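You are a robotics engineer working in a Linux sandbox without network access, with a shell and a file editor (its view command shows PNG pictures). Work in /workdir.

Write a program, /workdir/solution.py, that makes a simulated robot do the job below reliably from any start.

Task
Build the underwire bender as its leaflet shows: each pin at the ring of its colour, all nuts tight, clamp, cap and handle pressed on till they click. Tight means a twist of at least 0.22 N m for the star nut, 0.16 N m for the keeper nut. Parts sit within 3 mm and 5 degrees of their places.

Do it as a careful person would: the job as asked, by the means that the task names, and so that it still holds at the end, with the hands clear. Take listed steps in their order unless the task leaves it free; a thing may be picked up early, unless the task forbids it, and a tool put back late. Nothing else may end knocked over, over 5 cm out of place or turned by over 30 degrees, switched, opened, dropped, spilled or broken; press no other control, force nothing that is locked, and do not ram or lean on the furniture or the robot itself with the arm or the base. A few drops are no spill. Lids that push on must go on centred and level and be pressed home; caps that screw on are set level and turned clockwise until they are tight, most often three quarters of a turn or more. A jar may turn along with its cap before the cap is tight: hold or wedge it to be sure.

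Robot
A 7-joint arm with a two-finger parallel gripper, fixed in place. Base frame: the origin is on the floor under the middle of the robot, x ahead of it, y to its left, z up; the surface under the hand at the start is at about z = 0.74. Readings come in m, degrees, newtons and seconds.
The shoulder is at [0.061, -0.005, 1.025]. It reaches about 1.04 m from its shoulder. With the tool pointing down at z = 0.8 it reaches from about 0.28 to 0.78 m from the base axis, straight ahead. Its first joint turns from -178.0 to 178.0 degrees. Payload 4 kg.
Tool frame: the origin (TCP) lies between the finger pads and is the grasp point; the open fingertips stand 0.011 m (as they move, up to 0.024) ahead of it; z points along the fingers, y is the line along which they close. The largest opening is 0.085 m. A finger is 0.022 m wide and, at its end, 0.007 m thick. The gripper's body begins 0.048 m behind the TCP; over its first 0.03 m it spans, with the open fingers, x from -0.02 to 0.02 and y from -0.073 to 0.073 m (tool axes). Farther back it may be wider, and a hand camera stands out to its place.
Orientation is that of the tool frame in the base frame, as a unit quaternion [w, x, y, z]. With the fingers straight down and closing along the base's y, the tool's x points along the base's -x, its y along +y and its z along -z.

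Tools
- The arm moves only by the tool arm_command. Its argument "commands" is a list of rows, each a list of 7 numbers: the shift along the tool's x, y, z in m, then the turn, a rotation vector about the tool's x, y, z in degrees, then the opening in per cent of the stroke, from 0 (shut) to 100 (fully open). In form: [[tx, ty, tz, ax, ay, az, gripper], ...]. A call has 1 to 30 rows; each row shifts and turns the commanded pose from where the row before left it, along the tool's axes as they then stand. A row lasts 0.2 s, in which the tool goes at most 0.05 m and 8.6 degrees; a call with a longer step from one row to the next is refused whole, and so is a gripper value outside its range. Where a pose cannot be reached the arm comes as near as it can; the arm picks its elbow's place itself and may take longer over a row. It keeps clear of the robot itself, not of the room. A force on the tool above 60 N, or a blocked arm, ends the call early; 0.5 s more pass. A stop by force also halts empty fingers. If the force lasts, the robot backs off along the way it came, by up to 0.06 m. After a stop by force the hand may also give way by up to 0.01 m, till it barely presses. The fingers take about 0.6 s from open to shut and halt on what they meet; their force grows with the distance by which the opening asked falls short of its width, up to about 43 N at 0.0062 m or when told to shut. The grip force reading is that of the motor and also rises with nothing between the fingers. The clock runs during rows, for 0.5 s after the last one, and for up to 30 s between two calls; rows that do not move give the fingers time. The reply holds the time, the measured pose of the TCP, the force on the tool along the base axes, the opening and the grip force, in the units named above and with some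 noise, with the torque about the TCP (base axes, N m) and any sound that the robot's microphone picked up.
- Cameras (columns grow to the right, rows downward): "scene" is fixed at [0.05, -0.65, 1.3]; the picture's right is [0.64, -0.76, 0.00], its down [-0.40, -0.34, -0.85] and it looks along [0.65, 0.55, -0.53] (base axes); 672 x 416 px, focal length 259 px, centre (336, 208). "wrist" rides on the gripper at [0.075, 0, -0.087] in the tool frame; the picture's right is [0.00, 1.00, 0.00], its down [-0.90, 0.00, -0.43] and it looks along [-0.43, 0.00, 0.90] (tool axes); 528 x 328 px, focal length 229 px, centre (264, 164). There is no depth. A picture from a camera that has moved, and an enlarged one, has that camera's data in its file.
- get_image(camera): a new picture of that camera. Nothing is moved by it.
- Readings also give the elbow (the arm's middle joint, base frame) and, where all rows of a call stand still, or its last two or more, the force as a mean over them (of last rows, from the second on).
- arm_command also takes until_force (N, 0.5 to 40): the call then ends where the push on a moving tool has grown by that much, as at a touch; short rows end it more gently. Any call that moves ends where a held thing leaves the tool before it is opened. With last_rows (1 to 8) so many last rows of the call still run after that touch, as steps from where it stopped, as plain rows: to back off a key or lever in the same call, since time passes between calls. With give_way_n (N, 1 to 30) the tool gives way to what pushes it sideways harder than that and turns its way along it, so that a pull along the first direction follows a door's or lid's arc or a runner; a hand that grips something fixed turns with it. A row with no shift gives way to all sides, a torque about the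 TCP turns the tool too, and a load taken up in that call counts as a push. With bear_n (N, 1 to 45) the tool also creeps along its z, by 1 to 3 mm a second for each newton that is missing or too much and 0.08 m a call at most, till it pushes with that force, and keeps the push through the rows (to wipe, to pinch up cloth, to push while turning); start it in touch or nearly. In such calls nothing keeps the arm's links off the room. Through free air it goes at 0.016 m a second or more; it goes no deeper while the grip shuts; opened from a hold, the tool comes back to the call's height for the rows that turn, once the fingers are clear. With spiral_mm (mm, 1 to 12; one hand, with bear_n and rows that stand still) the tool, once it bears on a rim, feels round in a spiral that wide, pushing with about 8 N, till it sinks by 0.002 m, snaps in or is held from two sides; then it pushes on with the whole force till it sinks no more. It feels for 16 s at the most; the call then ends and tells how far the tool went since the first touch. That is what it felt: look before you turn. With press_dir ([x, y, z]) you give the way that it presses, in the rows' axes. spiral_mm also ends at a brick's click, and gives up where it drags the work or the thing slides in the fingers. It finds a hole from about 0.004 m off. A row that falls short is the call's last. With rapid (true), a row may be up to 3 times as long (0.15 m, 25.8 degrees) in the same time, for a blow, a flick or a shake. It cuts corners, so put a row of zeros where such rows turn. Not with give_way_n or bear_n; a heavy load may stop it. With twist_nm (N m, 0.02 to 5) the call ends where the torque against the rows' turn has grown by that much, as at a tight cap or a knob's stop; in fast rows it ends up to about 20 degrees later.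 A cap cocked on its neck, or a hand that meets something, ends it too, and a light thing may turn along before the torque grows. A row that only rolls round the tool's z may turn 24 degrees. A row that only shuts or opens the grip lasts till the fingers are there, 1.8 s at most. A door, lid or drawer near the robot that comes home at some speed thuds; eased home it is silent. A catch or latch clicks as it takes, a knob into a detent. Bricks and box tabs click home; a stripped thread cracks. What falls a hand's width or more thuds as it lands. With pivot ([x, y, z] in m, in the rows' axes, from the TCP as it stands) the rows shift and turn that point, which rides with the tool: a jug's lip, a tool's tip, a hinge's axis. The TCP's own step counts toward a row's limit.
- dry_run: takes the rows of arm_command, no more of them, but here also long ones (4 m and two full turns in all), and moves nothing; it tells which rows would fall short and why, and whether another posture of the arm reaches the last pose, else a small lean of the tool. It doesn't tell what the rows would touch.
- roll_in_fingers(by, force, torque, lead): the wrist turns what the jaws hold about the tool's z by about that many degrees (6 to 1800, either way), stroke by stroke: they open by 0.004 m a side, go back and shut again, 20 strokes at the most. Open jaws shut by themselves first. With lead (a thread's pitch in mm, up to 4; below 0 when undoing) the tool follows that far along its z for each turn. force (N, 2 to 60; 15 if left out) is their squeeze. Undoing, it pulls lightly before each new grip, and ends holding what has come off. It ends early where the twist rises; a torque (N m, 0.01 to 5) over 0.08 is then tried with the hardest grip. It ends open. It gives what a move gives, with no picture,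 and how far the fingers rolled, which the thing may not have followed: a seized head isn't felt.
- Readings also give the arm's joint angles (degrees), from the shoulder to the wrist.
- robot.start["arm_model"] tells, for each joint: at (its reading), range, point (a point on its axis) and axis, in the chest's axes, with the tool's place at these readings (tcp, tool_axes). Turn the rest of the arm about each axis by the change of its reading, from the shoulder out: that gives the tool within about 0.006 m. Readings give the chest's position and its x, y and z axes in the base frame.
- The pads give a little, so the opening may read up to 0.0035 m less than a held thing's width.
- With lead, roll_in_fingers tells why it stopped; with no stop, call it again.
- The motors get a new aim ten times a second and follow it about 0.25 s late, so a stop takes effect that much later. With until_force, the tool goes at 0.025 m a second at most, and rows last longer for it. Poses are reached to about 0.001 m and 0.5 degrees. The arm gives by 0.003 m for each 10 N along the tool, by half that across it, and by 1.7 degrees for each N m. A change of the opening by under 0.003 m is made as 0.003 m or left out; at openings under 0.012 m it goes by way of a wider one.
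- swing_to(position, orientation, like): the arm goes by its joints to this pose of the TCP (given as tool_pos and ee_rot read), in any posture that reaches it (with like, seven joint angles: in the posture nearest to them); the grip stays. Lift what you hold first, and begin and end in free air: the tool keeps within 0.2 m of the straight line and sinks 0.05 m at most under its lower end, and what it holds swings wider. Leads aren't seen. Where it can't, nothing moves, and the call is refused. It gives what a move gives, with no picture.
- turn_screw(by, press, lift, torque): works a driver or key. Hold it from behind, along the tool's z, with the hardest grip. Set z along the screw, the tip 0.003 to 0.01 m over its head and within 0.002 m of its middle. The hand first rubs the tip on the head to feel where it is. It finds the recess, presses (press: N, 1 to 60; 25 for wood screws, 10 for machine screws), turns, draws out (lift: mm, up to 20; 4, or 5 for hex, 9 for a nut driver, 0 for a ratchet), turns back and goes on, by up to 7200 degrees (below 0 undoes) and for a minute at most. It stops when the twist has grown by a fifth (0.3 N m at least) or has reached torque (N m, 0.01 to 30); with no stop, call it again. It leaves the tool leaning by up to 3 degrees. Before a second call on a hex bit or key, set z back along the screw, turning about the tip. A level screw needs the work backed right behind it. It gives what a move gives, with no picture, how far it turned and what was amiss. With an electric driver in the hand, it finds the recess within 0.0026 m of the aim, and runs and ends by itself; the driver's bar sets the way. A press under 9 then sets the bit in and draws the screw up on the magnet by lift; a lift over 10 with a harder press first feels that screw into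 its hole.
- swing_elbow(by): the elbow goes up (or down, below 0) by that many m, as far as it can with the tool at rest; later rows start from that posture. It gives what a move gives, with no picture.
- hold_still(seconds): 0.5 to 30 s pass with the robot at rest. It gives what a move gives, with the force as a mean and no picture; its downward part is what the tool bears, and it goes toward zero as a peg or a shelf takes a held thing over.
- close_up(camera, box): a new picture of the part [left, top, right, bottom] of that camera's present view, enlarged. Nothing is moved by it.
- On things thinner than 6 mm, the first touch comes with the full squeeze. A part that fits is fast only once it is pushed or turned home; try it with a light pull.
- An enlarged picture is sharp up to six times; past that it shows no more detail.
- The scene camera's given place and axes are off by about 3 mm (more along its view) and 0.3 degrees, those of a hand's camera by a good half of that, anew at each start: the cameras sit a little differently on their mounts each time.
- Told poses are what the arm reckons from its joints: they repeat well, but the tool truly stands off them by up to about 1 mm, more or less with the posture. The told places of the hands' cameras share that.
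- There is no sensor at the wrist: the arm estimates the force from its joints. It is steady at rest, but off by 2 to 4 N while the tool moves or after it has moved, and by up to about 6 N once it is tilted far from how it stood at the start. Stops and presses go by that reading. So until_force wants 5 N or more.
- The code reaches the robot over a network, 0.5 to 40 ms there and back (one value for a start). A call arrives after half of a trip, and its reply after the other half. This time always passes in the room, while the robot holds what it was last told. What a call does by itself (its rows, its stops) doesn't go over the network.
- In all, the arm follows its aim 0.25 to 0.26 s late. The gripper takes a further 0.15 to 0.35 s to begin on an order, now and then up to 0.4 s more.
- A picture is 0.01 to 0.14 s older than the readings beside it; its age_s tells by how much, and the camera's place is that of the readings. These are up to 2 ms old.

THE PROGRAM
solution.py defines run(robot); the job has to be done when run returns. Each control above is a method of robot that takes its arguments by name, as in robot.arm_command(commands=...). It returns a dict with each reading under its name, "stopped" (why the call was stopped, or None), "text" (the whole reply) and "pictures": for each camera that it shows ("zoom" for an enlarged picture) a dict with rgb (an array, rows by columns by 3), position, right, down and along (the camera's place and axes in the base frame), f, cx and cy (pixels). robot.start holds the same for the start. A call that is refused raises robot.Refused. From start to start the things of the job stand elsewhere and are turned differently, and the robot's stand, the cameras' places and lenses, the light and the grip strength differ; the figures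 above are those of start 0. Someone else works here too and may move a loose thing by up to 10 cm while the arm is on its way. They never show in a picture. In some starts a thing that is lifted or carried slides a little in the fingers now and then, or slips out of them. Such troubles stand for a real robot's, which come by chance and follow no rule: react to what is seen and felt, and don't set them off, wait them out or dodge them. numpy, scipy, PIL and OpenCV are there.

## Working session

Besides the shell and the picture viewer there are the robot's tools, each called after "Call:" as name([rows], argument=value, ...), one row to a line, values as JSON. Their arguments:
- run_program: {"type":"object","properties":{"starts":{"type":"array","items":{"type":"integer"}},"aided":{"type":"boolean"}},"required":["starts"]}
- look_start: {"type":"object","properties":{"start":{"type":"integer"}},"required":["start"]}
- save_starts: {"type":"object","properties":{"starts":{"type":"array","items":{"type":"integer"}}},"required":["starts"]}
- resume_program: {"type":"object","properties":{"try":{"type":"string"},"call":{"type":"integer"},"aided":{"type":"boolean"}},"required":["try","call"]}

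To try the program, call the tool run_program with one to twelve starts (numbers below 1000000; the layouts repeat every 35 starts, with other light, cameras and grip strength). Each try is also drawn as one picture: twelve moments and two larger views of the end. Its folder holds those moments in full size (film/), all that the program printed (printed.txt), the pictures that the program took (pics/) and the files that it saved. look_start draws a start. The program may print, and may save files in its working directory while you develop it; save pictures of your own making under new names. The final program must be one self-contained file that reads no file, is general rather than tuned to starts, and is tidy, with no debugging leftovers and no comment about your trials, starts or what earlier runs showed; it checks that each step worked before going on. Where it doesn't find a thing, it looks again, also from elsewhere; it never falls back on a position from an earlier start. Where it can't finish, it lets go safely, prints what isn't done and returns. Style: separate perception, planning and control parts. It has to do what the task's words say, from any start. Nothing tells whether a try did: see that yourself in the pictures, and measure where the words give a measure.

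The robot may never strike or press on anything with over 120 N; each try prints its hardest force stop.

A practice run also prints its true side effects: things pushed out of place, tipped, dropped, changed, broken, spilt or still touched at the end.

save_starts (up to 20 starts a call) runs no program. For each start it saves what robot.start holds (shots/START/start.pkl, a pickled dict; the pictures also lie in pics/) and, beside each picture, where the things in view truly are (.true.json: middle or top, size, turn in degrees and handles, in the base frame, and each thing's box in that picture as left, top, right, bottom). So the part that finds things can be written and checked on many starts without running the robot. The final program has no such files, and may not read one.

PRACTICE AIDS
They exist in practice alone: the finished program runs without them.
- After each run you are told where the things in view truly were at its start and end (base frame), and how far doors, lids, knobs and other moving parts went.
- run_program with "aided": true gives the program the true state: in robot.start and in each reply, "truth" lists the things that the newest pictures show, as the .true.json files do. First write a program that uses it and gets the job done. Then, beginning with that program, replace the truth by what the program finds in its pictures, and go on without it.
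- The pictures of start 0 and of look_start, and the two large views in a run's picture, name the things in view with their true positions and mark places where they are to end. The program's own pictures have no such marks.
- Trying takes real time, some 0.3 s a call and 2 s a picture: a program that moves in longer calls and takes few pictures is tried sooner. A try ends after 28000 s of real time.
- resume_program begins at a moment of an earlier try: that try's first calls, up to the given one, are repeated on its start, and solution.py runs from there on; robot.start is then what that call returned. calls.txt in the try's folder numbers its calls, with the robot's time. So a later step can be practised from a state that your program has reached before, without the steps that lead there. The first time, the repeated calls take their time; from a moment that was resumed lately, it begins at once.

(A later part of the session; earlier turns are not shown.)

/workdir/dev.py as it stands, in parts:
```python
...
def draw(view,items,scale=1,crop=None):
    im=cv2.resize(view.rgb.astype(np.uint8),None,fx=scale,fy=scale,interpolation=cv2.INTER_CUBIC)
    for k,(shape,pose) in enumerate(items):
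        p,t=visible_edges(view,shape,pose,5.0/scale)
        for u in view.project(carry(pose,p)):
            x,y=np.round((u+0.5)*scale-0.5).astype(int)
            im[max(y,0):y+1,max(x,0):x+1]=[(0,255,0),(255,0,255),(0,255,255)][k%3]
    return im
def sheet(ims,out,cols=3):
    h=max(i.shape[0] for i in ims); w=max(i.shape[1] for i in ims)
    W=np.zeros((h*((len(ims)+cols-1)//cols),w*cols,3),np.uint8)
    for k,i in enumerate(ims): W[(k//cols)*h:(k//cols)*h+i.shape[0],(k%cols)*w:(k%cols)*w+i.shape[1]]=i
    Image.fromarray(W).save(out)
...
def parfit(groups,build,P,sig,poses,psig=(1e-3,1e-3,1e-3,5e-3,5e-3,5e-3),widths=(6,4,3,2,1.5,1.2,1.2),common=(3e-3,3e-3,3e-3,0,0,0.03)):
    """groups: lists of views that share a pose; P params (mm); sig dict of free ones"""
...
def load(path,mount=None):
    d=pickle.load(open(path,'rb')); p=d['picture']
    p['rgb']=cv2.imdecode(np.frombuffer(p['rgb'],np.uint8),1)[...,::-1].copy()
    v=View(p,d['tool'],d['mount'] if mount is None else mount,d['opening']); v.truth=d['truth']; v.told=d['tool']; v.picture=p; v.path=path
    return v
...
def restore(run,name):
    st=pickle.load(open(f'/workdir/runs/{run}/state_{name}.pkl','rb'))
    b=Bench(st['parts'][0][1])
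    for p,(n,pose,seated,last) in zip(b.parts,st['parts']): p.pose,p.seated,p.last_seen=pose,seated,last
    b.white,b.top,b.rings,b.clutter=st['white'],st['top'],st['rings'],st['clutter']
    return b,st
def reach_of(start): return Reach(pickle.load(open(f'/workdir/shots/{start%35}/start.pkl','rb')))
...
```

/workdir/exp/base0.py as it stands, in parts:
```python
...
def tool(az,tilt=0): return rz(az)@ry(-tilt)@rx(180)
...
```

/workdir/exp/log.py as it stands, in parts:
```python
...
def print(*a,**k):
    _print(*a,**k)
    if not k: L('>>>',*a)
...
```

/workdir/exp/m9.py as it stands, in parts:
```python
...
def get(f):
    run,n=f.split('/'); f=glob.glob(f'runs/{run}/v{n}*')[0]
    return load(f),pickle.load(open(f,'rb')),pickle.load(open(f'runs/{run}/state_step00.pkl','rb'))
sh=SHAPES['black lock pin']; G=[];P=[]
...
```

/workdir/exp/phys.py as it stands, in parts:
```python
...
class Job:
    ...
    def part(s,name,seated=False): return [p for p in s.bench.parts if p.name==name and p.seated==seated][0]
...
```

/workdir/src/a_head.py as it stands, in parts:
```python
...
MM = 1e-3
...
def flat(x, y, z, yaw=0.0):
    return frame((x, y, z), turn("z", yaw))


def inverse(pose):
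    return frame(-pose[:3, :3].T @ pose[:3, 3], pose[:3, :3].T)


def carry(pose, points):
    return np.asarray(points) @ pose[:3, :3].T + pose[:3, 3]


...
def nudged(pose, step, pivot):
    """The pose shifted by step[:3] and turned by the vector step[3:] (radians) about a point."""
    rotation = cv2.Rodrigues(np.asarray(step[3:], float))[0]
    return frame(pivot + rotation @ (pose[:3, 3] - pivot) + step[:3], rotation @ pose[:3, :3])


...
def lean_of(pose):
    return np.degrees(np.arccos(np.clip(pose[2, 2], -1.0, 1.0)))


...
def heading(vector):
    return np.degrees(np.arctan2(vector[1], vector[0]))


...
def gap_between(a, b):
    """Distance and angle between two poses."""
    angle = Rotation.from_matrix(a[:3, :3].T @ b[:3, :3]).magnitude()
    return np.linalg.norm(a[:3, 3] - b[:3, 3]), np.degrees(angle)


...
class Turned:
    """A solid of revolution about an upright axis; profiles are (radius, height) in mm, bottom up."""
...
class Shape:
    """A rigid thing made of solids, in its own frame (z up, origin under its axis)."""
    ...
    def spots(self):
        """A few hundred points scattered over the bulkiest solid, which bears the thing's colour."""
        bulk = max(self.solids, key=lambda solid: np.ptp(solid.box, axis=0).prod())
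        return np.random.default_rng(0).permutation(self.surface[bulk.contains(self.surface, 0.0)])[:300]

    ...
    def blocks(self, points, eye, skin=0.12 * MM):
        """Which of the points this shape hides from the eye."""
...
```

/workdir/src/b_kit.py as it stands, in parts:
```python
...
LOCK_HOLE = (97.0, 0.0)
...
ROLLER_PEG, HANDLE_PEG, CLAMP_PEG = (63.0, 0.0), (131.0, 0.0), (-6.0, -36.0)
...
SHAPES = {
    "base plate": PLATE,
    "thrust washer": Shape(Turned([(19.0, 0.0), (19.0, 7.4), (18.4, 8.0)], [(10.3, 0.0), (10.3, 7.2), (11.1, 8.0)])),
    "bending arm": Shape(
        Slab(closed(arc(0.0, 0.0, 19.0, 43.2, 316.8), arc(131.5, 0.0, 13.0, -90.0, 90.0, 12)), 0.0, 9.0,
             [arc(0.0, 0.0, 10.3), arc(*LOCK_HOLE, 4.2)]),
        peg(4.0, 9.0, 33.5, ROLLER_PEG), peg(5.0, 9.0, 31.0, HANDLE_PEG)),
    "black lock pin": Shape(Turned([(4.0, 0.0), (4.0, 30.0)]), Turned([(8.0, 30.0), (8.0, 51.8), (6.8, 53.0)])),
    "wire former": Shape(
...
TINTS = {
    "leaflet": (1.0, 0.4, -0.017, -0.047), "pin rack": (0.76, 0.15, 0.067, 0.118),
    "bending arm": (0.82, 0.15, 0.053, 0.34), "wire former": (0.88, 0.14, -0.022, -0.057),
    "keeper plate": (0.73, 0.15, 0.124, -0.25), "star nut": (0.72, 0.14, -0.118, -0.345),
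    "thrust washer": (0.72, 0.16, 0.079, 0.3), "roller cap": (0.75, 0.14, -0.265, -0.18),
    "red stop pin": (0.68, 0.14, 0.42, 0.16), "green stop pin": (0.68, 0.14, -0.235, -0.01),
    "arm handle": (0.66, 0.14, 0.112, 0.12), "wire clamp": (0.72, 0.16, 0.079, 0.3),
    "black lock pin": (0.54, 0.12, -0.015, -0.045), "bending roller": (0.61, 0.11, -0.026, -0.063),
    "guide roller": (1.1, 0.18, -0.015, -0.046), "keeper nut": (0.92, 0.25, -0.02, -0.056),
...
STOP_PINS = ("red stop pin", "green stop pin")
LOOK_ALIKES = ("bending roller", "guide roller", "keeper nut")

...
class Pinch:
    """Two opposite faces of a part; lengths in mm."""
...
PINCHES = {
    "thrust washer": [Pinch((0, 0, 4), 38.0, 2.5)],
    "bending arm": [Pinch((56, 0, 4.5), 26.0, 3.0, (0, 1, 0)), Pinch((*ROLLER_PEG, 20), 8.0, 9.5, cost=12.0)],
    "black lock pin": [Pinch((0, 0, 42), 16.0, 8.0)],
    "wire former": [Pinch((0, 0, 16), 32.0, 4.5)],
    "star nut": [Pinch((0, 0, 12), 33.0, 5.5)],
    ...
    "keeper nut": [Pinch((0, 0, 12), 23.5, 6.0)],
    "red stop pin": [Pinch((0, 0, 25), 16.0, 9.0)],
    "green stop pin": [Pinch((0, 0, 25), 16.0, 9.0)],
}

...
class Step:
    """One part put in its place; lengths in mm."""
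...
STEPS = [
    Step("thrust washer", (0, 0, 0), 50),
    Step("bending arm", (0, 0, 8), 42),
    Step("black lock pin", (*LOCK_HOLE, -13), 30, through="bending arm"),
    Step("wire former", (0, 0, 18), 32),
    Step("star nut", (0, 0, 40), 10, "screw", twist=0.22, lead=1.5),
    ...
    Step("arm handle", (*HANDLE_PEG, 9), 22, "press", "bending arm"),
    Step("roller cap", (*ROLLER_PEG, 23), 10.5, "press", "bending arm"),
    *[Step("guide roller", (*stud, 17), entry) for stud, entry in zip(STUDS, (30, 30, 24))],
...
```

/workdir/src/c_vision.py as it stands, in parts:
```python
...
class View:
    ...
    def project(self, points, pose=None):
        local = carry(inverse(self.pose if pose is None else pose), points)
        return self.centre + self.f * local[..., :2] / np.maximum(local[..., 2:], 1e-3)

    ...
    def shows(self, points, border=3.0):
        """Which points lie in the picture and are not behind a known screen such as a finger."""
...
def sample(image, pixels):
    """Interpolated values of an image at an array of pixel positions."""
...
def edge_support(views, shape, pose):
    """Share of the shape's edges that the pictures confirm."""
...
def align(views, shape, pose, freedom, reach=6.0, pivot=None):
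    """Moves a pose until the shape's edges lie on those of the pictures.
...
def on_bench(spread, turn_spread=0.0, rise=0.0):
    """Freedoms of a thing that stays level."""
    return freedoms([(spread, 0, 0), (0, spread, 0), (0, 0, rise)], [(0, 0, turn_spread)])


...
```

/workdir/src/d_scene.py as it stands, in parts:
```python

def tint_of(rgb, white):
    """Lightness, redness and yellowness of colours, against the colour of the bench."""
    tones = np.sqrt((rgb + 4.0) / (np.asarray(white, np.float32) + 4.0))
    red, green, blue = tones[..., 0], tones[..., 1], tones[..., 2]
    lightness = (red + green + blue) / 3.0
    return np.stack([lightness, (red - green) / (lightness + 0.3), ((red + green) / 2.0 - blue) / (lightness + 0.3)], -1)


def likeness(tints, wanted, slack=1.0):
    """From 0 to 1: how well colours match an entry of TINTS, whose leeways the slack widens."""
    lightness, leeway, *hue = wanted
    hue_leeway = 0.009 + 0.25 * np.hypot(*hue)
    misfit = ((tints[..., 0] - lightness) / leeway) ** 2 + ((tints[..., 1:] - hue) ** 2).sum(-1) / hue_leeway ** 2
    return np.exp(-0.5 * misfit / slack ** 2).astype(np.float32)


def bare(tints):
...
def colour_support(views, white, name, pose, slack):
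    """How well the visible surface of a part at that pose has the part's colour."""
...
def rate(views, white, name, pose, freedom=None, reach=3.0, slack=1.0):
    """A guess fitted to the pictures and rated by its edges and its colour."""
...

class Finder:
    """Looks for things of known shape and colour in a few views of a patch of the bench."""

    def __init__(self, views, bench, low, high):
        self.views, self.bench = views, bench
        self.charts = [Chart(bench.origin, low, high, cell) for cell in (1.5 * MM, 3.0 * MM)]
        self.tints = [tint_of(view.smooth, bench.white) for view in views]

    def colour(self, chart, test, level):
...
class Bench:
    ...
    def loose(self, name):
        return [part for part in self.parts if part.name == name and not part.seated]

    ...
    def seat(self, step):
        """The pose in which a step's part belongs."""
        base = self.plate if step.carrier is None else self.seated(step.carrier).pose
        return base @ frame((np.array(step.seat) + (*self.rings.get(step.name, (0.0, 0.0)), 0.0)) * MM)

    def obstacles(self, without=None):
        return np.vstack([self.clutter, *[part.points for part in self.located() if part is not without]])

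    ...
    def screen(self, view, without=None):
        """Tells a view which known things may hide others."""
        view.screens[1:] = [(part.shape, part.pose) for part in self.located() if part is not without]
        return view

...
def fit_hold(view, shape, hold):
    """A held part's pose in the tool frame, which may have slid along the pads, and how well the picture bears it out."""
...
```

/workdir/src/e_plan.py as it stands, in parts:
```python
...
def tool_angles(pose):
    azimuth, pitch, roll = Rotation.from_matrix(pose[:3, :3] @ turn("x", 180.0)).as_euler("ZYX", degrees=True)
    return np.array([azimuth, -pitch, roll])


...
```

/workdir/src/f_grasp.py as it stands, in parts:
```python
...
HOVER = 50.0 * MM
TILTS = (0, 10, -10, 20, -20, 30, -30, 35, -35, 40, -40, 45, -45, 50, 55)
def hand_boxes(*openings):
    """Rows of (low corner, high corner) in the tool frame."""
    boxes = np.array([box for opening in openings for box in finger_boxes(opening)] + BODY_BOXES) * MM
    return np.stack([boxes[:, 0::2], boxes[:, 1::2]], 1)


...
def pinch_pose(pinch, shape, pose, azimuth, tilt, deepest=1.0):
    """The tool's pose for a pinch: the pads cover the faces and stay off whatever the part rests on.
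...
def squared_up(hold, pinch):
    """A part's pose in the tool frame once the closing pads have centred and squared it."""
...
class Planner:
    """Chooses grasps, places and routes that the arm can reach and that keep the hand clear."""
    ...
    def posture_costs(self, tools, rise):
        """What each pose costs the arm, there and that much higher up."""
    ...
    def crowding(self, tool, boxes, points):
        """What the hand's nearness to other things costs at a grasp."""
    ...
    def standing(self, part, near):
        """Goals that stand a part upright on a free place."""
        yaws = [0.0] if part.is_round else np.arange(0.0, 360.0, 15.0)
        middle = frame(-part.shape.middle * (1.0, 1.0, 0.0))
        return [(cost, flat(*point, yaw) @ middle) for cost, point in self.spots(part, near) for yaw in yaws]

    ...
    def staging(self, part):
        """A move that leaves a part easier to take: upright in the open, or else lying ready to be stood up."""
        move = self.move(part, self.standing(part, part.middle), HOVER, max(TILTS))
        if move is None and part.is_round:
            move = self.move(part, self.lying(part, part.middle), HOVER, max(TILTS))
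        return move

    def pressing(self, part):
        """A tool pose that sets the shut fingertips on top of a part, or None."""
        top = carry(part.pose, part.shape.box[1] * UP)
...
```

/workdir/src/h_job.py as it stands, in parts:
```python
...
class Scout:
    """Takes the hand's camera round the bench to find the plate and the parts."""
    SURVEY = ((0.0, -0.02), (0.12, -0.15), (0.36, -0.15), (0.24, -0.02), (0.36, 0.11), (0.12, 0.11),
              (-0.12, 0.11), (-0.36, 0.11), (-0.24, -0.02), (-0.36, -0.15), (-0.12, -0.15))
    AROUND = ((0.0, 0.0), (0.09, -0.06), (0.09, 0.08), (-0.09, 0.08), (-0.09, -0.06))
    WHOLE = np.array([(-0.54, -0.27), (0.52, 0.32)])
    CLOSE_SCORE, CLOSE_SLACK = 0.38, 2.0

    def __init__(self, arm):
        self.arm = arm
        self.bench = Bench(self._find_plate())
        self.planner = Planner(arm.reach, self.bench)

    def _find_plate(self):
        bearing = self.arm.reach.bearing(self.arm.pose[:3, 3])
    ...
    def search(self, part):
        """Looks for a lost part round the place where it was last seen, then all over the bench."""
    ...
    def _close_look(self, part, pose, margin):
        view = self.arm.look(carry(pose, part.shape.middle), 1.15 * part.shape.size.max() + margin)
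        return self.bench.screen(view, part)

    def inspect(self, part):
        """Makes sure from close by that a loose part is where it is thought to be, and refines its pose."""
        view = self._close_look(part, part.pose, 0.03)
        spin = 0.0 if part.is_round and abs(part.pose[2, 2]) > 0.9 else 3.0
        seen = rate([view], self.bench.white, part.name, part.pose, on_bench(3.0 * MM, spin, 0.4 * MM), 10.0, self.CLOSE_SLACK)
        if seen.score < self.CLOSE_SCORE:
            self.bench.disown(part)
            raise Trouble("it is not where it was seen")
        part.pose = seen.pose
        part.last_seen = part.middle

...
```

View /workdir/v/a.png

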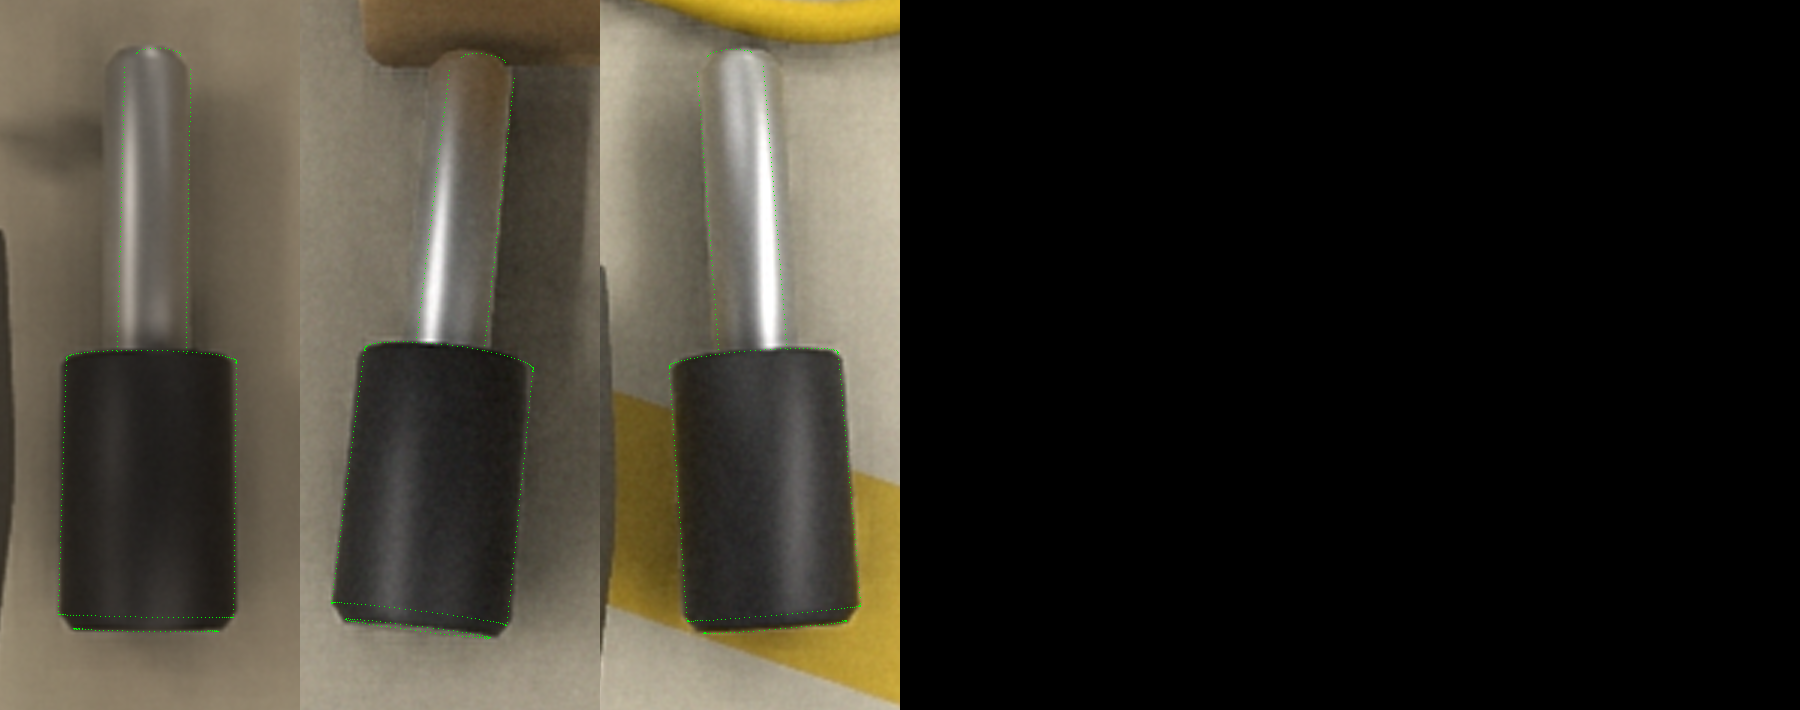

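```bash
cd /workdir && python3 - <<'E'
def sub(f,a,b,n=1):
    s=open(f).read(); assert s.count(a)>=1,(f,a); assert n!=1 or s.count(a)==1,(f,a,s.count(a)); open(f,'w').write(s.replace(a,b))
sub('src/b_kit.py','''Shape(Turned([(4.0, 0.0), (4.0, 30.0)]), Turned([(8.0, 30.0), (8.0, 51.8), (6.8, 53.0)])),''','''Shape(Turned([(2.9, 0.0), (3.9, 1.2), (3.9, 29.0)], rims=[(2.9, 0.0)]),
                            Turned([(8.0, 29.0), (8.0, 51.8), (6.8, 53.0)], rims=[(8.0, 29.0), (6.8, 53.0)])),''')
sub('src/b_kit.py','''Step("black lock pin", (*LOCK_HOLE, -13), 30, through''','''Step("black lock pin", (*LOCK_HOLE, -11.5), 29, through''')
sub('src/b_kit.py','''(*ROLLER_PEG, 23), 10.5, "press"''','''(*ROLLER_PEG, 24.5), 9, "press"''')
E
cat > exp/close2.py <<'E'
from dev import *
import re,collections
R=collections.defaultdict(list)
for f in sorted(glob.glob('runs/0[12]*/v*_p[ro]*.pkl')):
    if int(f[5:8])<19 or not re.search(sys.argv[1],f): continue
    d=pickle.load(open(f,'rb')); kind,name=f.split('/')[-1][5:-4].split('_',1); name=name.replace('_',' ')
    run=f.split('/')[1]; b,st=restore(run,'step00')
    v=load(f); sh=SHAPES[name]
    for p,(n,pose,seated) in zip(b.parts,d['parts']): p.pose,p.seated=pose,seated
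    t=d['truth']; t=t['things'] if isinstance(t,dict) else t
    t=[x for x in t if x['name']==name]
    if kind=='pre': pose=d['extra']
    else:
        k=[p.seated for p in b.parts[3:]].count(True); pose=b.seat(STEPS[k])
    ok=t and min(np.linalg.norm(np.array(x['centre'])-carry(pose,sh.middle)) for x in t)<0.006
    if not ok: continue
    me=min((p for p in b.parts if p.name==name and p.pose is not None),key=lambda p:np.linalg.norm(p.middle-carry(pose,sh.middle)),default=None)
    b.screen(v,me)
    spin = 0.0 if sh.is_round and abs(pose[2, 2]) > 0.9 else 3.0
    p=align([v],sh,pose,on_bench(3*MM,spin,0.4*MM) if kind=='pre' else on_bench(0.5*MM,spin/3,MM),10.0 if kind=='pre' else 4.0)
    pts=sh.spots[~sh.blocks(sh.spots, carry(inverse(p), v.eye), 0.8 * MM)]; pts=carry(p,pts); px=v.project(pts[v.shows(pts)])
    ti=tint_of(sample(v.smooth,px),st['white'])
    e,c=edge_support([v],sh,p),colour_support([v],st['white'],name,p,2.0)
    R[name].append([e,c,e*c**.5,*np.median(ti,0)])
    if len(sys.argv)>2: print(f[5:-4][:24],'e %.2f c %.2f n %d'%(e,c,len(px)),' '.join('%.3f'%x for x in np.median(ti,0)),np.percentile(ti[:,0],[10,30,70,90]),st['white'])
np.set_printoptions(precision=3)
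for n,r in R.items(): r=np.array(r); print(n,len(r),'min',r.min(0),'med',np.median(r,0)[3:],'max',r.max(0)[3:],TINTS[n])
E
python3 -m exp.close2 black v; python3 -m exp.close2 .
```

```text
019_start0/v025_pre_blac e 0.85 c 0.58 n 138 0.642 -0.003 -0.011 [0.56 0.63 0.74 0.84] [170.98 155.5  134.73]
019_start0/v028_post_bla e 0.87 c 0.33 n 130 0.609 0.020 0.072 [0.5  0.54 0.62 0.67] [170.98 155.5  134.73]
019_start12/v032_pre_bla e 0.79 c 0.58 n 128 0.597 0.001 -0.009 [0.54 0.58 0.68 0.8 ] [150.75 134.56 115.59]
019_start12/v035_post_bl e 0.72 c 0.34 n 128 0.554 0.025 0.075 [0.48 0.54 0.58 0.64] [150.75 134.56 115.59]
019_start4/v021_pre_blac e 0.86 c 0.65 n 137 0.670 -0.008 -0.035 [0.5  0.61 0.68 0.77] [152.78 139.82 114.84]
019_start4/v028_pre_blac e 0.79 c 0.50 n 137 0.672 -0.004 -0.008 [0.59 0.66 0.81 0.91] [152.78 139.82 114.84]
020_start0/v025_pre_blac e 0.85 c 0.53 n 138 0.672 -0.002 -0.010 [0.58 0.66 0.76 0.87] [167.95 153.05 132.79]
020_start0/v028_post_bla e 0.85 c 0.32 n 130 0.612 0.025 0.071 [0.5  0.55 0.62 0.68] [167.95 153.05 132.79]
020_start19/v025_pre_bla e 0.76 c 0.57 n 151 0.618 -0.001 -0.008 [0.47 0.55 0.68 0.74] [160.01 151.02 131.87]
020_start19/v061_pre_bla e 0.78 c 0.37 n 160 0.622 0.004 0.007 [0.53 0.58 0.65 0.76] [160.01 151.02 131.87]
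020_start19/v063_pre_bla e 0.85 c 0.43 n 128 0.633 -0.000 0.003 [0.54 0.6  0.66 0.81] [160.01 151.02 131.87]
020_start19/v066_post_bl e 0.76 c 0.33 n 128 0.509 0.018 0.060 [0.43 0.48 0.52 0.59] [160.01 151.02 131.87]
020_start25/v029_pre_bla e 0.83 c 0.52 n 128 0.575 -0.001 -0.006 [0.45 0.54 0.61 0.75] [127.87 126.03 115.55]
020_start25/v032_post_bl e 0.80 c 0.36 n 128 0.519 0.012 0.033 [0.45 0.49 0.54 0.59] [127.87 126.03 115.55]
020_start7/v021_pre_blac e 0.61 c 0.69 n 139 0.553 -0.008 -0.025 [0.52 0.53 0.61 0.67] [130.83 116.99  96.37]
020_start7/v027_pre_blac e 0.48 c 0.63 n 158 0.627 -0.007 -0.025 [0.55 0.58 0.7  0.88] [130.83 116.99  96.37]
black lock pin 16 min [ 0.476  0.318  0.379  0.509 -0.008 -0.035] med [ 0.615 -0.001 -0.007] max [0.672 0.025 0.075] (0.54, 0.12, -0.015, -0.045)
thrust washer 17 min [0.755 0.627 0.622 0.506 0.079 0.325] med [0.746 0.082 0.334] max [0.827 0.115 0.394] (0.72, 0.16, 0.079, 0.3)
bending arm 16 min [0.789 0.802 0.709 0.807 0.043 0.26 ] med [0.861 0.048 0.306] max [0.912 0.052 0.328] (0.82, 0.15, 0.053, 0.34)
black lock pin 16 min [ 0.476  0.318  0.379  0.509 -0.008 -0.035] med [ 0.615 -0.001 -0.007] max [0.672 0.025 0.075] (0.54, 0.12, -0.015, -0.045)
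wire former 11 min [ 0.804  0.743  0.729  0.903 -0.022 -0.062] med [ 0.974 -0.02  -0.057] max [ 1.051 -0.019 -0.054] (0.88, 0.14, -0.022, -0.057)
star nut 13 min [ 0.721  0.769  0.632  0.701 -0.119 -0.353] med [ 0.764 -0.101 -0.317] max [ 0.819 -0.088 -0.291] (0.72, 0.14, -0.118, -0.345)
bending roller 8 min [ 0.766  0.465  0.595  0.632 -0.023 -0.066] med [ 0.695 -0.022 -0.057] max [ 0.776 -0.02  -0.053] (0.61, 0.11, -0.026, -0.063)
wire clamp 9 min [0.707 0.612 0.569 0.668 0.062 0.186] med [0.761 0.064 0.196] max [0.843 0.081 0.264] (0.72, 0.16, 0.079, 0.3)
arm handle 15 min [0.405 0.69  0.336 0.595 0.086 0.094] med [0.663 0.103 0.14 ] max [0.737 0.123 0.148] (0.66, 0.14, 0.112, 0.12)
roller cap 10 min [ 0.774  0.736  0.712  0.685 -0.283 -0.181] med [ 0.756 -0.254 -0.17 ] max [ 0.821 -0.229 -0.148] (0.75, 0.14, -0.265, -0.18)
guide roller 19 min [ 0.766  0.59   0.616  0.967 -0.014 -0.043] med [ 1.065 -0.013 -0.04 ] max [ 1.207 -0.008 -0.032] (1.1, 0.18, -0.015, -0.046)
keeper plate 6 min [ 0.81   0.693  0.751  0.703  0.122 -0.262] med [ 0.79   0.129 -0.249] max [ 0.929  0.134 -0.24 ] (0.73, 0.15, 0.124, -0.25)
keeper nut 10 min [ 0.615  0.661  0.503  0.957 -0.021 -0.064] med [ 1.03  -0.02  -0.061] max [ 1.097 -0.017 -0.056] (0.92, 0.25, -0.02, -0.056)
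red stop pin 6 min [0.697 0.769 0.635 0.593 0.332 0.127] med [0.677 0.359 0.14 ] max [0.765 0.371 0.158] (0.68, 0.14, 0.42, 0.16)
green stop pin 6 min [ 0.63   0.598  0.49   0.629 -0.223 -0.016] med [ 0.668 -0.189  0.01 ] max [ 0.737 -0.159  0.043] (0.68, 0.14, -0.235, -0.01)
```

```bash
cd /workdir && cat > exp/hold2.py <<'E'
from dev import *
import re
for f in sorted(glob.glob('runs/0[12]*/v*_hand*.pkl')):
    if int(f[5:8])<19 or not re.search(sys.argv[1],f): continue
    d=pickle.load(open(f,'rb')); name=f.split('/')[-1][10:-4].replace('_',' '); sh=SHAPES[name]; v=load(f); h=d['extra']
    r=fit_hold(v,sh,h); t=d['truth']; t=t['things'] if isinstance(t,dict) else t
    t=[x for x in t if x['name']==name]; W=v.tool@r[0]
    t=min(t,key=lambda x:np.linalg.norm(np.array(x['centre'])-carry(W,sh.middle))) if t else None
    print(f[5:-4][:26],'%.2f'%r[1],(carry(r[0],sh.middle)-carry(h,sh.middle))*1e3,np.degrees(Rotation.from_matrix(r[0][:3,:3]@h[:3,:3].T).as_rotvec()),'lean prior %.1f fit %.1f'%(lean_of(v.tool@h),lean_of(W)),t and (t['tilt'],(carry(W,sh.middle)-t['centre'])*1e3))
E
python3 -m exp.hold2 'black|handle'; grep -A8 "c76 " runs/020_start19/log.txt | cut -c1-120 | head; cat > exp/direct.py <<'E'
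from dev import *
for run,st_,i in (('020_start19','step02',19),('020_start7','step02',7)):
    b,st=restore(run,st_); pl=Planner(reach_of(i),b); part=b.loose('black lock pin')[0]; step=STEPS[2]; pinch=PINCHES[part.name][0]
    pts=b.obstacles(part); w=pinch.width*MM
    for tilt in (40,45,50,55):
        az=heading(-part.pose[:3,2]); tool=pinch_pose(pinch,part.shape,part.pose,az,tilt); hold=squared_up(inverse(tool)@part.pose,pinch)
        tools=np.array([b.seat(step)@flat(0,0,0,s) for s in range(0,360,15)])@inverse(hold)
        c=pl.posture_costs(tools,0.051)
        print(i,tilt,'pick %.0f'%pl.posture_costs([tool],HOVER)[0],[(int(tool_angles(t)[0]),int(tool_angles(t)[1]),int(x),round(pl.crowding(t,hand_boxes(w,w+.008),pts),0)) for t,x in zip(tools,c) if x<np.inf])
E
python3 -m exp.direct
```

```text
019_start0/v026_hand_black 0.79 [-0.78  0.07  0.01] [ 0.67 -0.54 -0.  ] lean prior 0.1 fit 1.0 (1, array([ 0.15, -0.43, -0.63]))
019_start12/v033_hand_blac 0.71 [-0.36  0.04  0.  ] [ 0.71 -0.47 -0.01] lean prior 0.3 fit 1.1 (0, array([-0.59, -0.23, -0.36]))
019_start4/v022_hand_black 0.82 [-0.22  0.32  0.01] [ 0.81 -0.9  -0.  ] lean prior 0.2 fit 1.1 (1, array([-1.3 , -0.64, -0.33]))
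020_start0/v026_hand_black 0.77 [-0.43  0.12  0.  ] [ 0.7  -0.36 -0.  ] lean prior 0.2 fit 0.7 (1, array([ 0.02,  0.15, -1.45]))
 134.0 c76   hold 27 0.78 [0.05 0.09 0.01] [ 0.17 -0.67 -0.  ] w 15.5
 135.6 c78    down left 1.3  F [-1.3  0.6  1. ]
 138.6 c81  choose black lock pin [ 300.  -120.    10.5] direct cost 0.2 [-20.  -0.  -0.] [-40.  -0.  -0.] pinch 16.0
 143.5 c83   inspect 28 0.02 [ 0.47  0.99 -0.  ] 0.0 deg at [ 300.  -120.    10.5] true [([382.2, -82.9, -8.0], 90, -158
 143.5 c83 >>> black lock pin: it is not where it was seen; trying again
 143.5 c83   search black lock pin [ 299.8 -120.     9.2]
 145.9 c85    view 29 [-44.  29. -16. 115. -21.  16.  51.]
 147.6 c87    view 30 [-64.  31. -22. 112. -20.  22.  65.]
 151.1 c90    view 31 [-36.  39.   0.  91. -28.  32.  59.]
19 40 pick 13 [(89, -50, 18, inf), (104, -50, 18, inf), (119, -50, 17, inf), (134, -50, 17, inf), (-135, -50, 17, inf), (-120, -50, 17, inf), (-105, -50, 18, inf), (-90, -50, 18, inf), (-75, -50, 20, inf), (74, -50, 19, inf)]
19 45 pick 16 [(89, -45, 14, inf), (104, -45, 14, inf), (119, -45, 14, inf), (134, -45, 14, inf), (-135, -45, 14, inf), (-120, -45, 14, inf), (-105, -45, 14, inf), (-90, -45, 14, inf), (-75, -45, 15, inf), (74, -45, 15, inf)]
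19 50 pick 20 [(89, -40, 11, inf), (104, -40, 11, inf), (119, -40, 11, inf), (134, -40, 11, inf), (149, -40, 15, inf), (-150, -40, 14, inf), (-135, -40, 11, inf), (-120, -40, 11, inf), (-105, -40, 11, inf), (-90, -40, 11, inf), (-75, -40, 11, inf), (74, -40, 11, inf)]
19 55 pick inf [(89, -35, 9, 5.0), (104, -35, 9, inf), (119, -35, 9, inf), (134, -35, 9, inf), (149, -35, 9, inf), (-150, -35, 9, inf), (-135, -35, 9, inf), (-120, -35, 9, inf), (-105, -35, 9, 25.0), (-90, -35, 9, 4.0), (-75, -35, 9, 24.0), (74, -35, 9, inf)]
7 40 pick 15 [(89, -50, 17, inf), (104, -50, 17, inf), (119, -50, 17, inf), (134, -50, 17, inf), (149, -50, 22, inf), (-120, -50, 17, inf), (-105, -49, 17, inf), (-90, -49, 17, inf), (-75, -50, 17, inf), (-60, -50, 17, inf), (-45, -50, 20, inf), (74, -50, 17, inf)]
7 45 pick 18 [(89, -45, 14, inf), (104, -45, 14, inf), (119, -45, 14, inf), (134, -45, 14, inf), (149, -45, 17, inf), (-120, -45, 14, inf), (-105, -45, 14, inf), (-90, -45, 14, inf), (-75, -45, 14, inf), (-60, -45, 14, inf), (-45, -45, 14, inf), (59, -45, 16, inf), (74, -45, 14, inf)]
7 50 pick 22 [(89, -40, 11, inf), (104, -40, 11, inf), (119, -40, 11, inf), (134, -40, 11, inf), (149, -40, 12, inf), (-120, -39, 11, inf), (-105, -39, 11, inf), (-90, -39, 11, inf), (-75, -40, 11, inf), (-60, -40, 11, inf), (-45, -40, 11, inf), (-30, -40, 13, inf), (44, -40, 16, inf), (59, -40, 11, inf), (74, -40, 11, inf)]
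7 55 pick 26 [(89, -35, 8, 4.0), (104, -35, 8, inf), (119, -35, 8, inf), (134, -35, 8, inf), (149, -35, 8, inf), (-135, -35, 10, inf), (-120, -34, 8, inf), (-105, -34, 8, 23.0), (-90, -34, 8, 3.0), (-75, -35, 8, 23.0), (-60, -35, 8, inf), (-45, -35, 8, inf), (-30, -35, 8, inf), (-15, -35, 11, 18.0), (29, -35, 12, inf), (44, -35, 9, inf), (59, -35, 8, inf), (74, -35, 8, inf)]Traceback (most recent call last):
  File "<frozen runpy>", line 203, in _run_module_as_main
  File "<frozen runpy>", line 88, in _run_code
  File "/workdir/exp/hold2.py", line 5, in <module>
    d=pickle.load(open(f,'rb')); name=f.split('/')[-1][10:-4].replace('_',' '); sh=SHAPES[name]; v=load(f); h=d['extra']
                                                                                   ~~~~~~^^^^^^
KeyError: 'rm handle'
```

```bash
cd /workdir && cat > exp/sub.py <<'E'
def sub(f,a,b,n=1):
    f='/workdir/src/'+[x for x in __import__('os').listdir('/workdir/src') if x.startswith(f+'_')][0] if len(f)==1 else f
    s=open(f).read(); assert s.count(a)>=1,(f,a); assert n!=1 or s.count(a)==1,(f,a,s.count(a)); open(f,'w').write(s.replace(a,b))
def span(f,a,b,new):
    f='/workdir/src/'+[x for x in __import__('os').listdir('/workdir/src') if x.startswith(f+'_')][0] if len(f)==1 else f
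    s=open(f).read(); assert s.count(a)==1,(a,s.count(a)); i=s.index(a); j=s.index(b,i+1) if b else len(s); open(f,'w').write(s[:i]+new+s[j:])
E
python3 - <<'E'
from exp.sub import *
sub('b','"black lock pin": (0.54, 0.12, -0.015, -0.045)','"black lock pin": (0.55, 0.12, -0.008, -0.025)')
sub('b','''    "black lock pin": [Pinch((0, 0, 42), 16.0, 8.0)],''','''    "black lock pin": [Pinch((0, 0, 42), 16.0, 8.0), Pinch((0, 0, 48), 16.0, 4.0, cost=5.0)],''')
sub('b','''    "red stop pin": [Pinch((0, 0, 25), 16.0, 9.0)],
    "green stop pin": [Pinch((0, 0, 25), 16.0, 9.0)],
''','''    **{name: [Pinch((0, 0, 25), 16.0, 9.0), Pinch((0, 0, 30), 16.0, 4.0, cost=5.0)] for name in STOP_PINS},
''')
sub('b','''LOOK_ALIKES =''','''PINS = ("black lock pin", *STOP_PINS)
LOOK_ALIKES =''')
sub('d','''    """From 0 to 1: how well colours match an entry of TINTS, whose leeways the slack widens."""
    lightness, leeway, *hue = wanted
    hue_leeway = 0.009 + 0.25 * np.hypot(*hue)
''','''    """From 0 to 1: how well colours match an entry of TINTS, whose leeways the slack widens.

    Dark things take on some of the hue of what they mirror.
    """
    lightness, leeway, *hue = wanted
    hue_leeway = 0.009 + 0.25 * np.hypot(*hue) + 0.25 * max(0.64 - lightness, 0.0)
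''')
sub('f','''        """A move that leaves a part easier to take: upright in the open, or else lying ready to be stood up."""
        move = self.move(part, self.standing(part, part.middle), HOVER, max(TILTS))
''','''        """A move that leaves a part easier to take: upright in the open, or else lying ready to be stood up.

        A pin is only stood on its tip if it stands already.
        """
        move = None
        if part.name not in PINS or lean_of(part.pose) < 10.0:
            move = self.move(part, self.standing(part, part.middle), HOVER, max(TILTS))
''')
span('h','        view = self._close_look(part, part.pose, 0.03)','        if seen.score < self.CLOSE_SCORE:','''        seen = refine(self._close_look(part, part.pose, 0.03), self.bench.white, part.name, part.pose)
''')
sub('h','CLOSE_SCORE, CLOSE_SLACK = 0.38, 2.0','CLOSE_SCORE = 0.42')
sub('h','self.CLOSE_SLACK','CLOSE_SLACK')
sub('d','''class Finder:''','''def refine(view, white, name, pose):
    """A resting part's pose from a close picture; a lying one may have rolled, or point the other way."""
    shape = SHAPES[name]
    lying = shape.is_round and abs(pose[2, 2]) < 0.9
    freedom = on_bench(3.0 * MM, 3.0 * (lying or not shape.is_round), 0.4 * MM)

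    def best(offsets):
        guesses = [nudged(pose, np.array([x, y, 0.0, 0.0, 0.0, np.radians(yaw)]), carry(pose, shape.middle)) for x, y, yaw in offsets]
        return max((rate([view], white, name, guess, freedom, 10.0, CLOSE_SLACK) for guess in guesses), key=lambda seen: seen.score)

    seen = best([(0.0, 0.0, 0.0), (0.0, 0.0, 180.0)] if lying else [(0.0, 0.0, 0.0)])
    if seen.score < 0.6:
        yaws = (-8.0, 0.0, 8.0, 172.0, 180.0, 188.0) if lying else (0.0,)
        seen = max(seen, best(itertools.product(*[(-4.0 * MM, 0.0, 4.0 * MM)] * 2, yaws)), key=lambda seen: seen.score)
    return seen


class Finder:''')
sub('d','''

def tint_of(''','''

CLOSE_SLACK = 2.0       # gloss makes colours less sure from close by


def tint_of(''')
sub('exp/hold2.py',"f.split('/')[-1][10:-4]","f.split('/')[-1][10:-4] if 0 else f.split('_hand_')[1][:-4]") if 0 else None
E
sed -i "s/name=f.split('\/')\[-1\]\[10:-4\]/name=f.split('_hand_')[1][:-4]/; s/v\*_hand\*/v???_hand_*/" exp/hold2.py; python3 -m exp.hold2 '020.*(black|handle)'; ls runs/020_start19 runs/020_start7 | grep state_se | tr '\n' ' '
export OMP_NUM_THREADS=1 OPENBLAS_NUM_THREADS=1
(python3 -m exp.refind 020_start7 search027 black_lock_pin 28 32; python3 -m exp.refind 020_start7 search027 black_lock_pin 33 43;python3 -m exp.refind 019_start7 search024 black_lock_pin 25 29 ) > v/o1 2>&1 & (python3 -m exp.refind 020_start19 search028 black_lock_pin 29 33; python3 -m exp.refind 020_start19 search028 black_lock_pin 34 44) > v/o2 2>&1; wait; cat v/o1 v/o2
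```

```text
020_start0/v026_hand_black 0.77 [-0.43  0.12  0.  ] [ 0.7  -0.36 -0.  ] lean prior 0.2 fit 0.7 (1, array([ 0.02,  0.15, -1.45]))
020_start0/v055_hand_arm_h 0.80 [-0.    1.11 -0.03] [-1.07  0.99  0.01] lean prior 89.8 fit 88.8 (87, array([ 1.27, -0.74,  0.22]))
020_start0/v057_hand_arm_h 0.70 [-0.11 -0.15  0.08] [ 0.13 -2.75  0.  ] lean prior 0.2 fit 2.6 (2, array([ 0.98, -0.55, -0.12]))
020_start0/v059_hand_arm_h 0.73 [-1.51  0.05  0.01] [ 0.03  2.17 -0.  ] lean prior 0.1 fit 2.3 (0, array([-0.65,  0.12, -0.1 ]))
020_start19/v026_hand_blac 0.85 [-0.11  0.   -0.02] [ 0.02 -0.48 -0.  ] lean prior 0.1 fit 0.6 (1, array([-0.06, -0.08, -0.09]))
020_start19/v027_hand_blac 0.86 [-0.24  0.04 -0.01] [0.06 4.52 0.  ] lean prior 0.1 fit 4.6 (5, array([ 0.45, -0.28, -0.27]))
020_start19/v062_hand_blac 0.82 [-0.22  0.49  0.03] [ 0.07 -1.05 -0.  ] lean prior 0.2 fit 1.2 (1, array([-0.36, -0.05,  0.04]))
020_start19/v064_hand_blac 0.76 [-0.53 -0.27  0.01] [-0.03 -0.47  0.  ] lean prior 0.2 fit 0.7 (0, array([-0.62,  1.11, -0.85]))
020_start19/v085_hand_arm_ 0.79 [ 0.13  0.9  -0.01] [ 0.25  0.03 -0.  ] lean prior 90.0 fit 90.2 (88, array([-0.28, -0.4 ,  0.18]))
020_start19/v087_hand_arm_ 0.73 [ 0.14 -0.3   0.05] [-0.55 -3.73  0.01] lean prior 0.2 fit 3.6 (3, array([ 0.55, -0.25,  0.57]))
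020_start19/v089_hand_arm_ 0.71 [-1.36 -0.28 -0.  ] [0.54 1.61 0.  ] lean prior 0.2 fit 1.5 (1, array([-1.49,  0.29,  0.4 ]))
020_start25/v030_hand_blac 0.74 [ 0.16  0.08 -0.01] [ 0.   -0.45 -0.  ] lean prior 0.3 fit 0.2 (0, array([-0.28,  0.4 , -0.44]))
020_start25/v051_hand_arm_ 0.81 [ 0.27 -0.3   0.02] [-0.03  0.68 -0.  ] lean prior 0.0 fit 0.7 (1, array([ 1.33, -0.15, -0.33]))
020_start25/v053_hand_arm_ 0.78 [-1.34 -0.34 -0.01] [ 0.17  1.82 -0.  ] lean prior 0.1 fit 1.8 (0, array([-0.99,  1.  , -1.25]))
020_start7/v022_hand_black 0.75 [0.54 0.21 0.02] [0.06 3.83 0.  ] lean prior 90.1 fit 86.3 (87, array([-0.17,  0.11, -0.99]))
state_search028.pkl state_search044.pkl state_search027.pkl state_search043.pkl state_search059.pkl state_search075.pkl state_search091.pkl state_search107.pkl state_search123.pkl state_search139.pkl state_search155.pkl state_search171.pkl state_search187.pkl lost ['black lock pin']
0.57 0.57 [266.4 -76.4  -8.1] lean 91
0.57 0.57 [266.4 -76.4  -8.1] lean 91
0.46 0.46 [295.2 -71.6 -11.2] lean 82
0.35 0.35 [276.6 -74.2  10.3] lean 180
0.27 0.27 [ 91.7 -18.2   7.7] lean 88
0.26 0.26 [92.  18.9 11.2] lean 89
4 s
lost ['black lock pin']
0.51 0.51 [266.6 -76.3  -8.1] lean 90
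0.51 0.51 [266.6 -76.3  -8.1] lean 90
0.45 0.45 [295.2 -71.6 -11.2] lean 83
0.40 0.25 [432.5 191.9  10.5] lean 0
0.24 0.24 [109.1  17.7   7.5] lean 93
0.35 0.24 [-436.9   57.3   10.5] lean 180
10 s
lost ['black lock pin']
0.58 0.58 [117.2 -54.7   1.8] lean 116
0.52 0.52 [115.9 -55.7  -4.5] lean 98
0.42 0.42 [115.8 -55.4   3.3] lean 91
0.41 0.41 [130.8 -52.1  10.3] lean 180
0.41 0.41 [143.4 -49.3  -9.7] lean 75
0.21 0.21 [ 86.4 -17.8   9.9] lean 96
5 s
lost ['black lock pin']
0.46 0.46 [381.9 -82.3  -8.3] lean 89
0.46 0.46 [381.9 -82.3  -8.3] lean 89
0.31 0.31 [364.8 -88.   10.5] lean 180
0.25 0.25 [131.7  17.3  10.4] lean 0
0.18 0.00 [ 152.2 -194.7   10.4] lean 0
0.22 0.00 [ 398.3 -201.9   10.4] lean 0
4 s
lost ['black lock pin']
0.44 0.44 [381.9 -82.2  -8.3] lean 90
0.44 0.44 [381.9 -82.2  -8.3] lean 90
0.38 0.38 [37.6 19.9  7.9] lean 93
0.29 0.29 [115.3  19.7   8.8] lean 90
0.27 0.27 [-114.9  -57.3   26.4] lean 180
0.37 0.26 [-437.3   57.4   10.4] lean 180
9 s
```

```bash
cd /workdir && cat > exp/m10.py <<'E'
from dev import *
def get(f):
    run,n=f.split('/'); f=glob.glob(f'runs/{run}/v{n}*')[0]
    return load(f),pickle.load(open(f,'rb')),pickle.load(open(f'runs/{run}/state_step00.pkl','rb'))
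name='arm handle'; sh=SHAPES[name]; G=[];P=[]
for f in ('020_start0/048','020_start0/054','020_start0/056','020_start19/084','020_start19/086','020_start25/050','020_start0/058','020_start19/088','020_start25/052'):
    v,d,st=get(f); best=refine(v,st['white'],name,d['extra']); print(f,'%.2f'%best.score,lean_of(best.pose),gap_between(best.pose,d['extra'])); G.append([v]); P.append(best.pose)
build=lambda p: Shape(Turned([(p['r0'],0.0),(p['r0'],p['z1']),(p['r2'],p['z2']),(p['r3'],p['z3']),(p['r4'],p['z4']),(p['r5'],p['z5'])],rims=[(p['r0'],0.0),(p['r0'],p['z1']),(p['r5'],p['z5'])]))
Q0=dict(r0=11,z1=21,r2=12.6,z2=35,r3=12.8,z3=48,r4=10.8,z4=57.7,r5=4.8,z5=62)
Q,P=parfit(G,build,Q0,dict(r0=.3,z1=1,r2=.5,r3=.5,r4=.5,z4=1,r5=1,z5=.3,z2=2,z3=2),P,psig=(2e-3,2e-3,3e-4,1.5e-2,1.5e-2,3e-2),common=(0,0,3e-4,0,0,0))
ims=[]
for (v,),p in zip(G,P):
    im=draw(v,[(build(Q),p)],2); c=(v.project(carry(p,sh.middle))*2).astype(int)
    im=cv2.copyMakeBorder(im,400,400,400,400,0); ims.append(im[c[1]+400-220:c[1]+400+240,c[0]+400-230:c[0]+400+230]); print('%.2f'%edge_support([v],build(Q),p),'%.1f'%lean_of(p),end='; ')
sheet(ims[1:],'v/a.png',4)
E
python3 -m exp.m10
```

```text
020_start0/048 0.40 102.34677263229895 (np.float64(0.06056936601102139), np.float64(172.3803849473095))
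020_start0/054 0.73 87.37327169012943 (np.float64(0.0007285646508859611), np.float64(0.3485340135631003))
020_start0/056 0.66 90.0 (np.float64(0.0022691468109096846), np.float64(0.8955713899470292))
020_start19/084 0.66 88.0298607920092 (np.float64(0.000348261131916863), np.float64(0.5383441041716887))
020_start19/086 0.63 90.0 (np.float64(0.0025824551809041493), np.float64(1.3080154046494057))
020_start25/050 0.71 86.90892761617975 (np.float64(0.0003299619629717743), np.float64(0.22037323707520726))
020_start0/058 0.61 0.0 (np.float64(0.001369485367813391), np.float64(0.0))
020_start19/088 0.62 1.0173887179578492e-05 (np.float64(0.0009073403099630988), np.float64(0.0))
020_start25/052 0.66 0.0 (np.float64(0.0014980245098479494), np.float64(0.0))
{'r0': 10.76, 'z1': 20.97, 'r2': 12.4, 'r3': 12.85, 'r4': 10.88, 'z4': 58.09, 'r5': 5.25, 'z5': 61.87, 'z2': 31.93, 'z3': 48.19}
0.55 100.5; 0.90 87.6; 0.87 89.8; 0.84 88.2; 0.85 90.3; 0.85 86.9; 0.72 0.0; 0.75 0.0; 0.78 0.0; 
```

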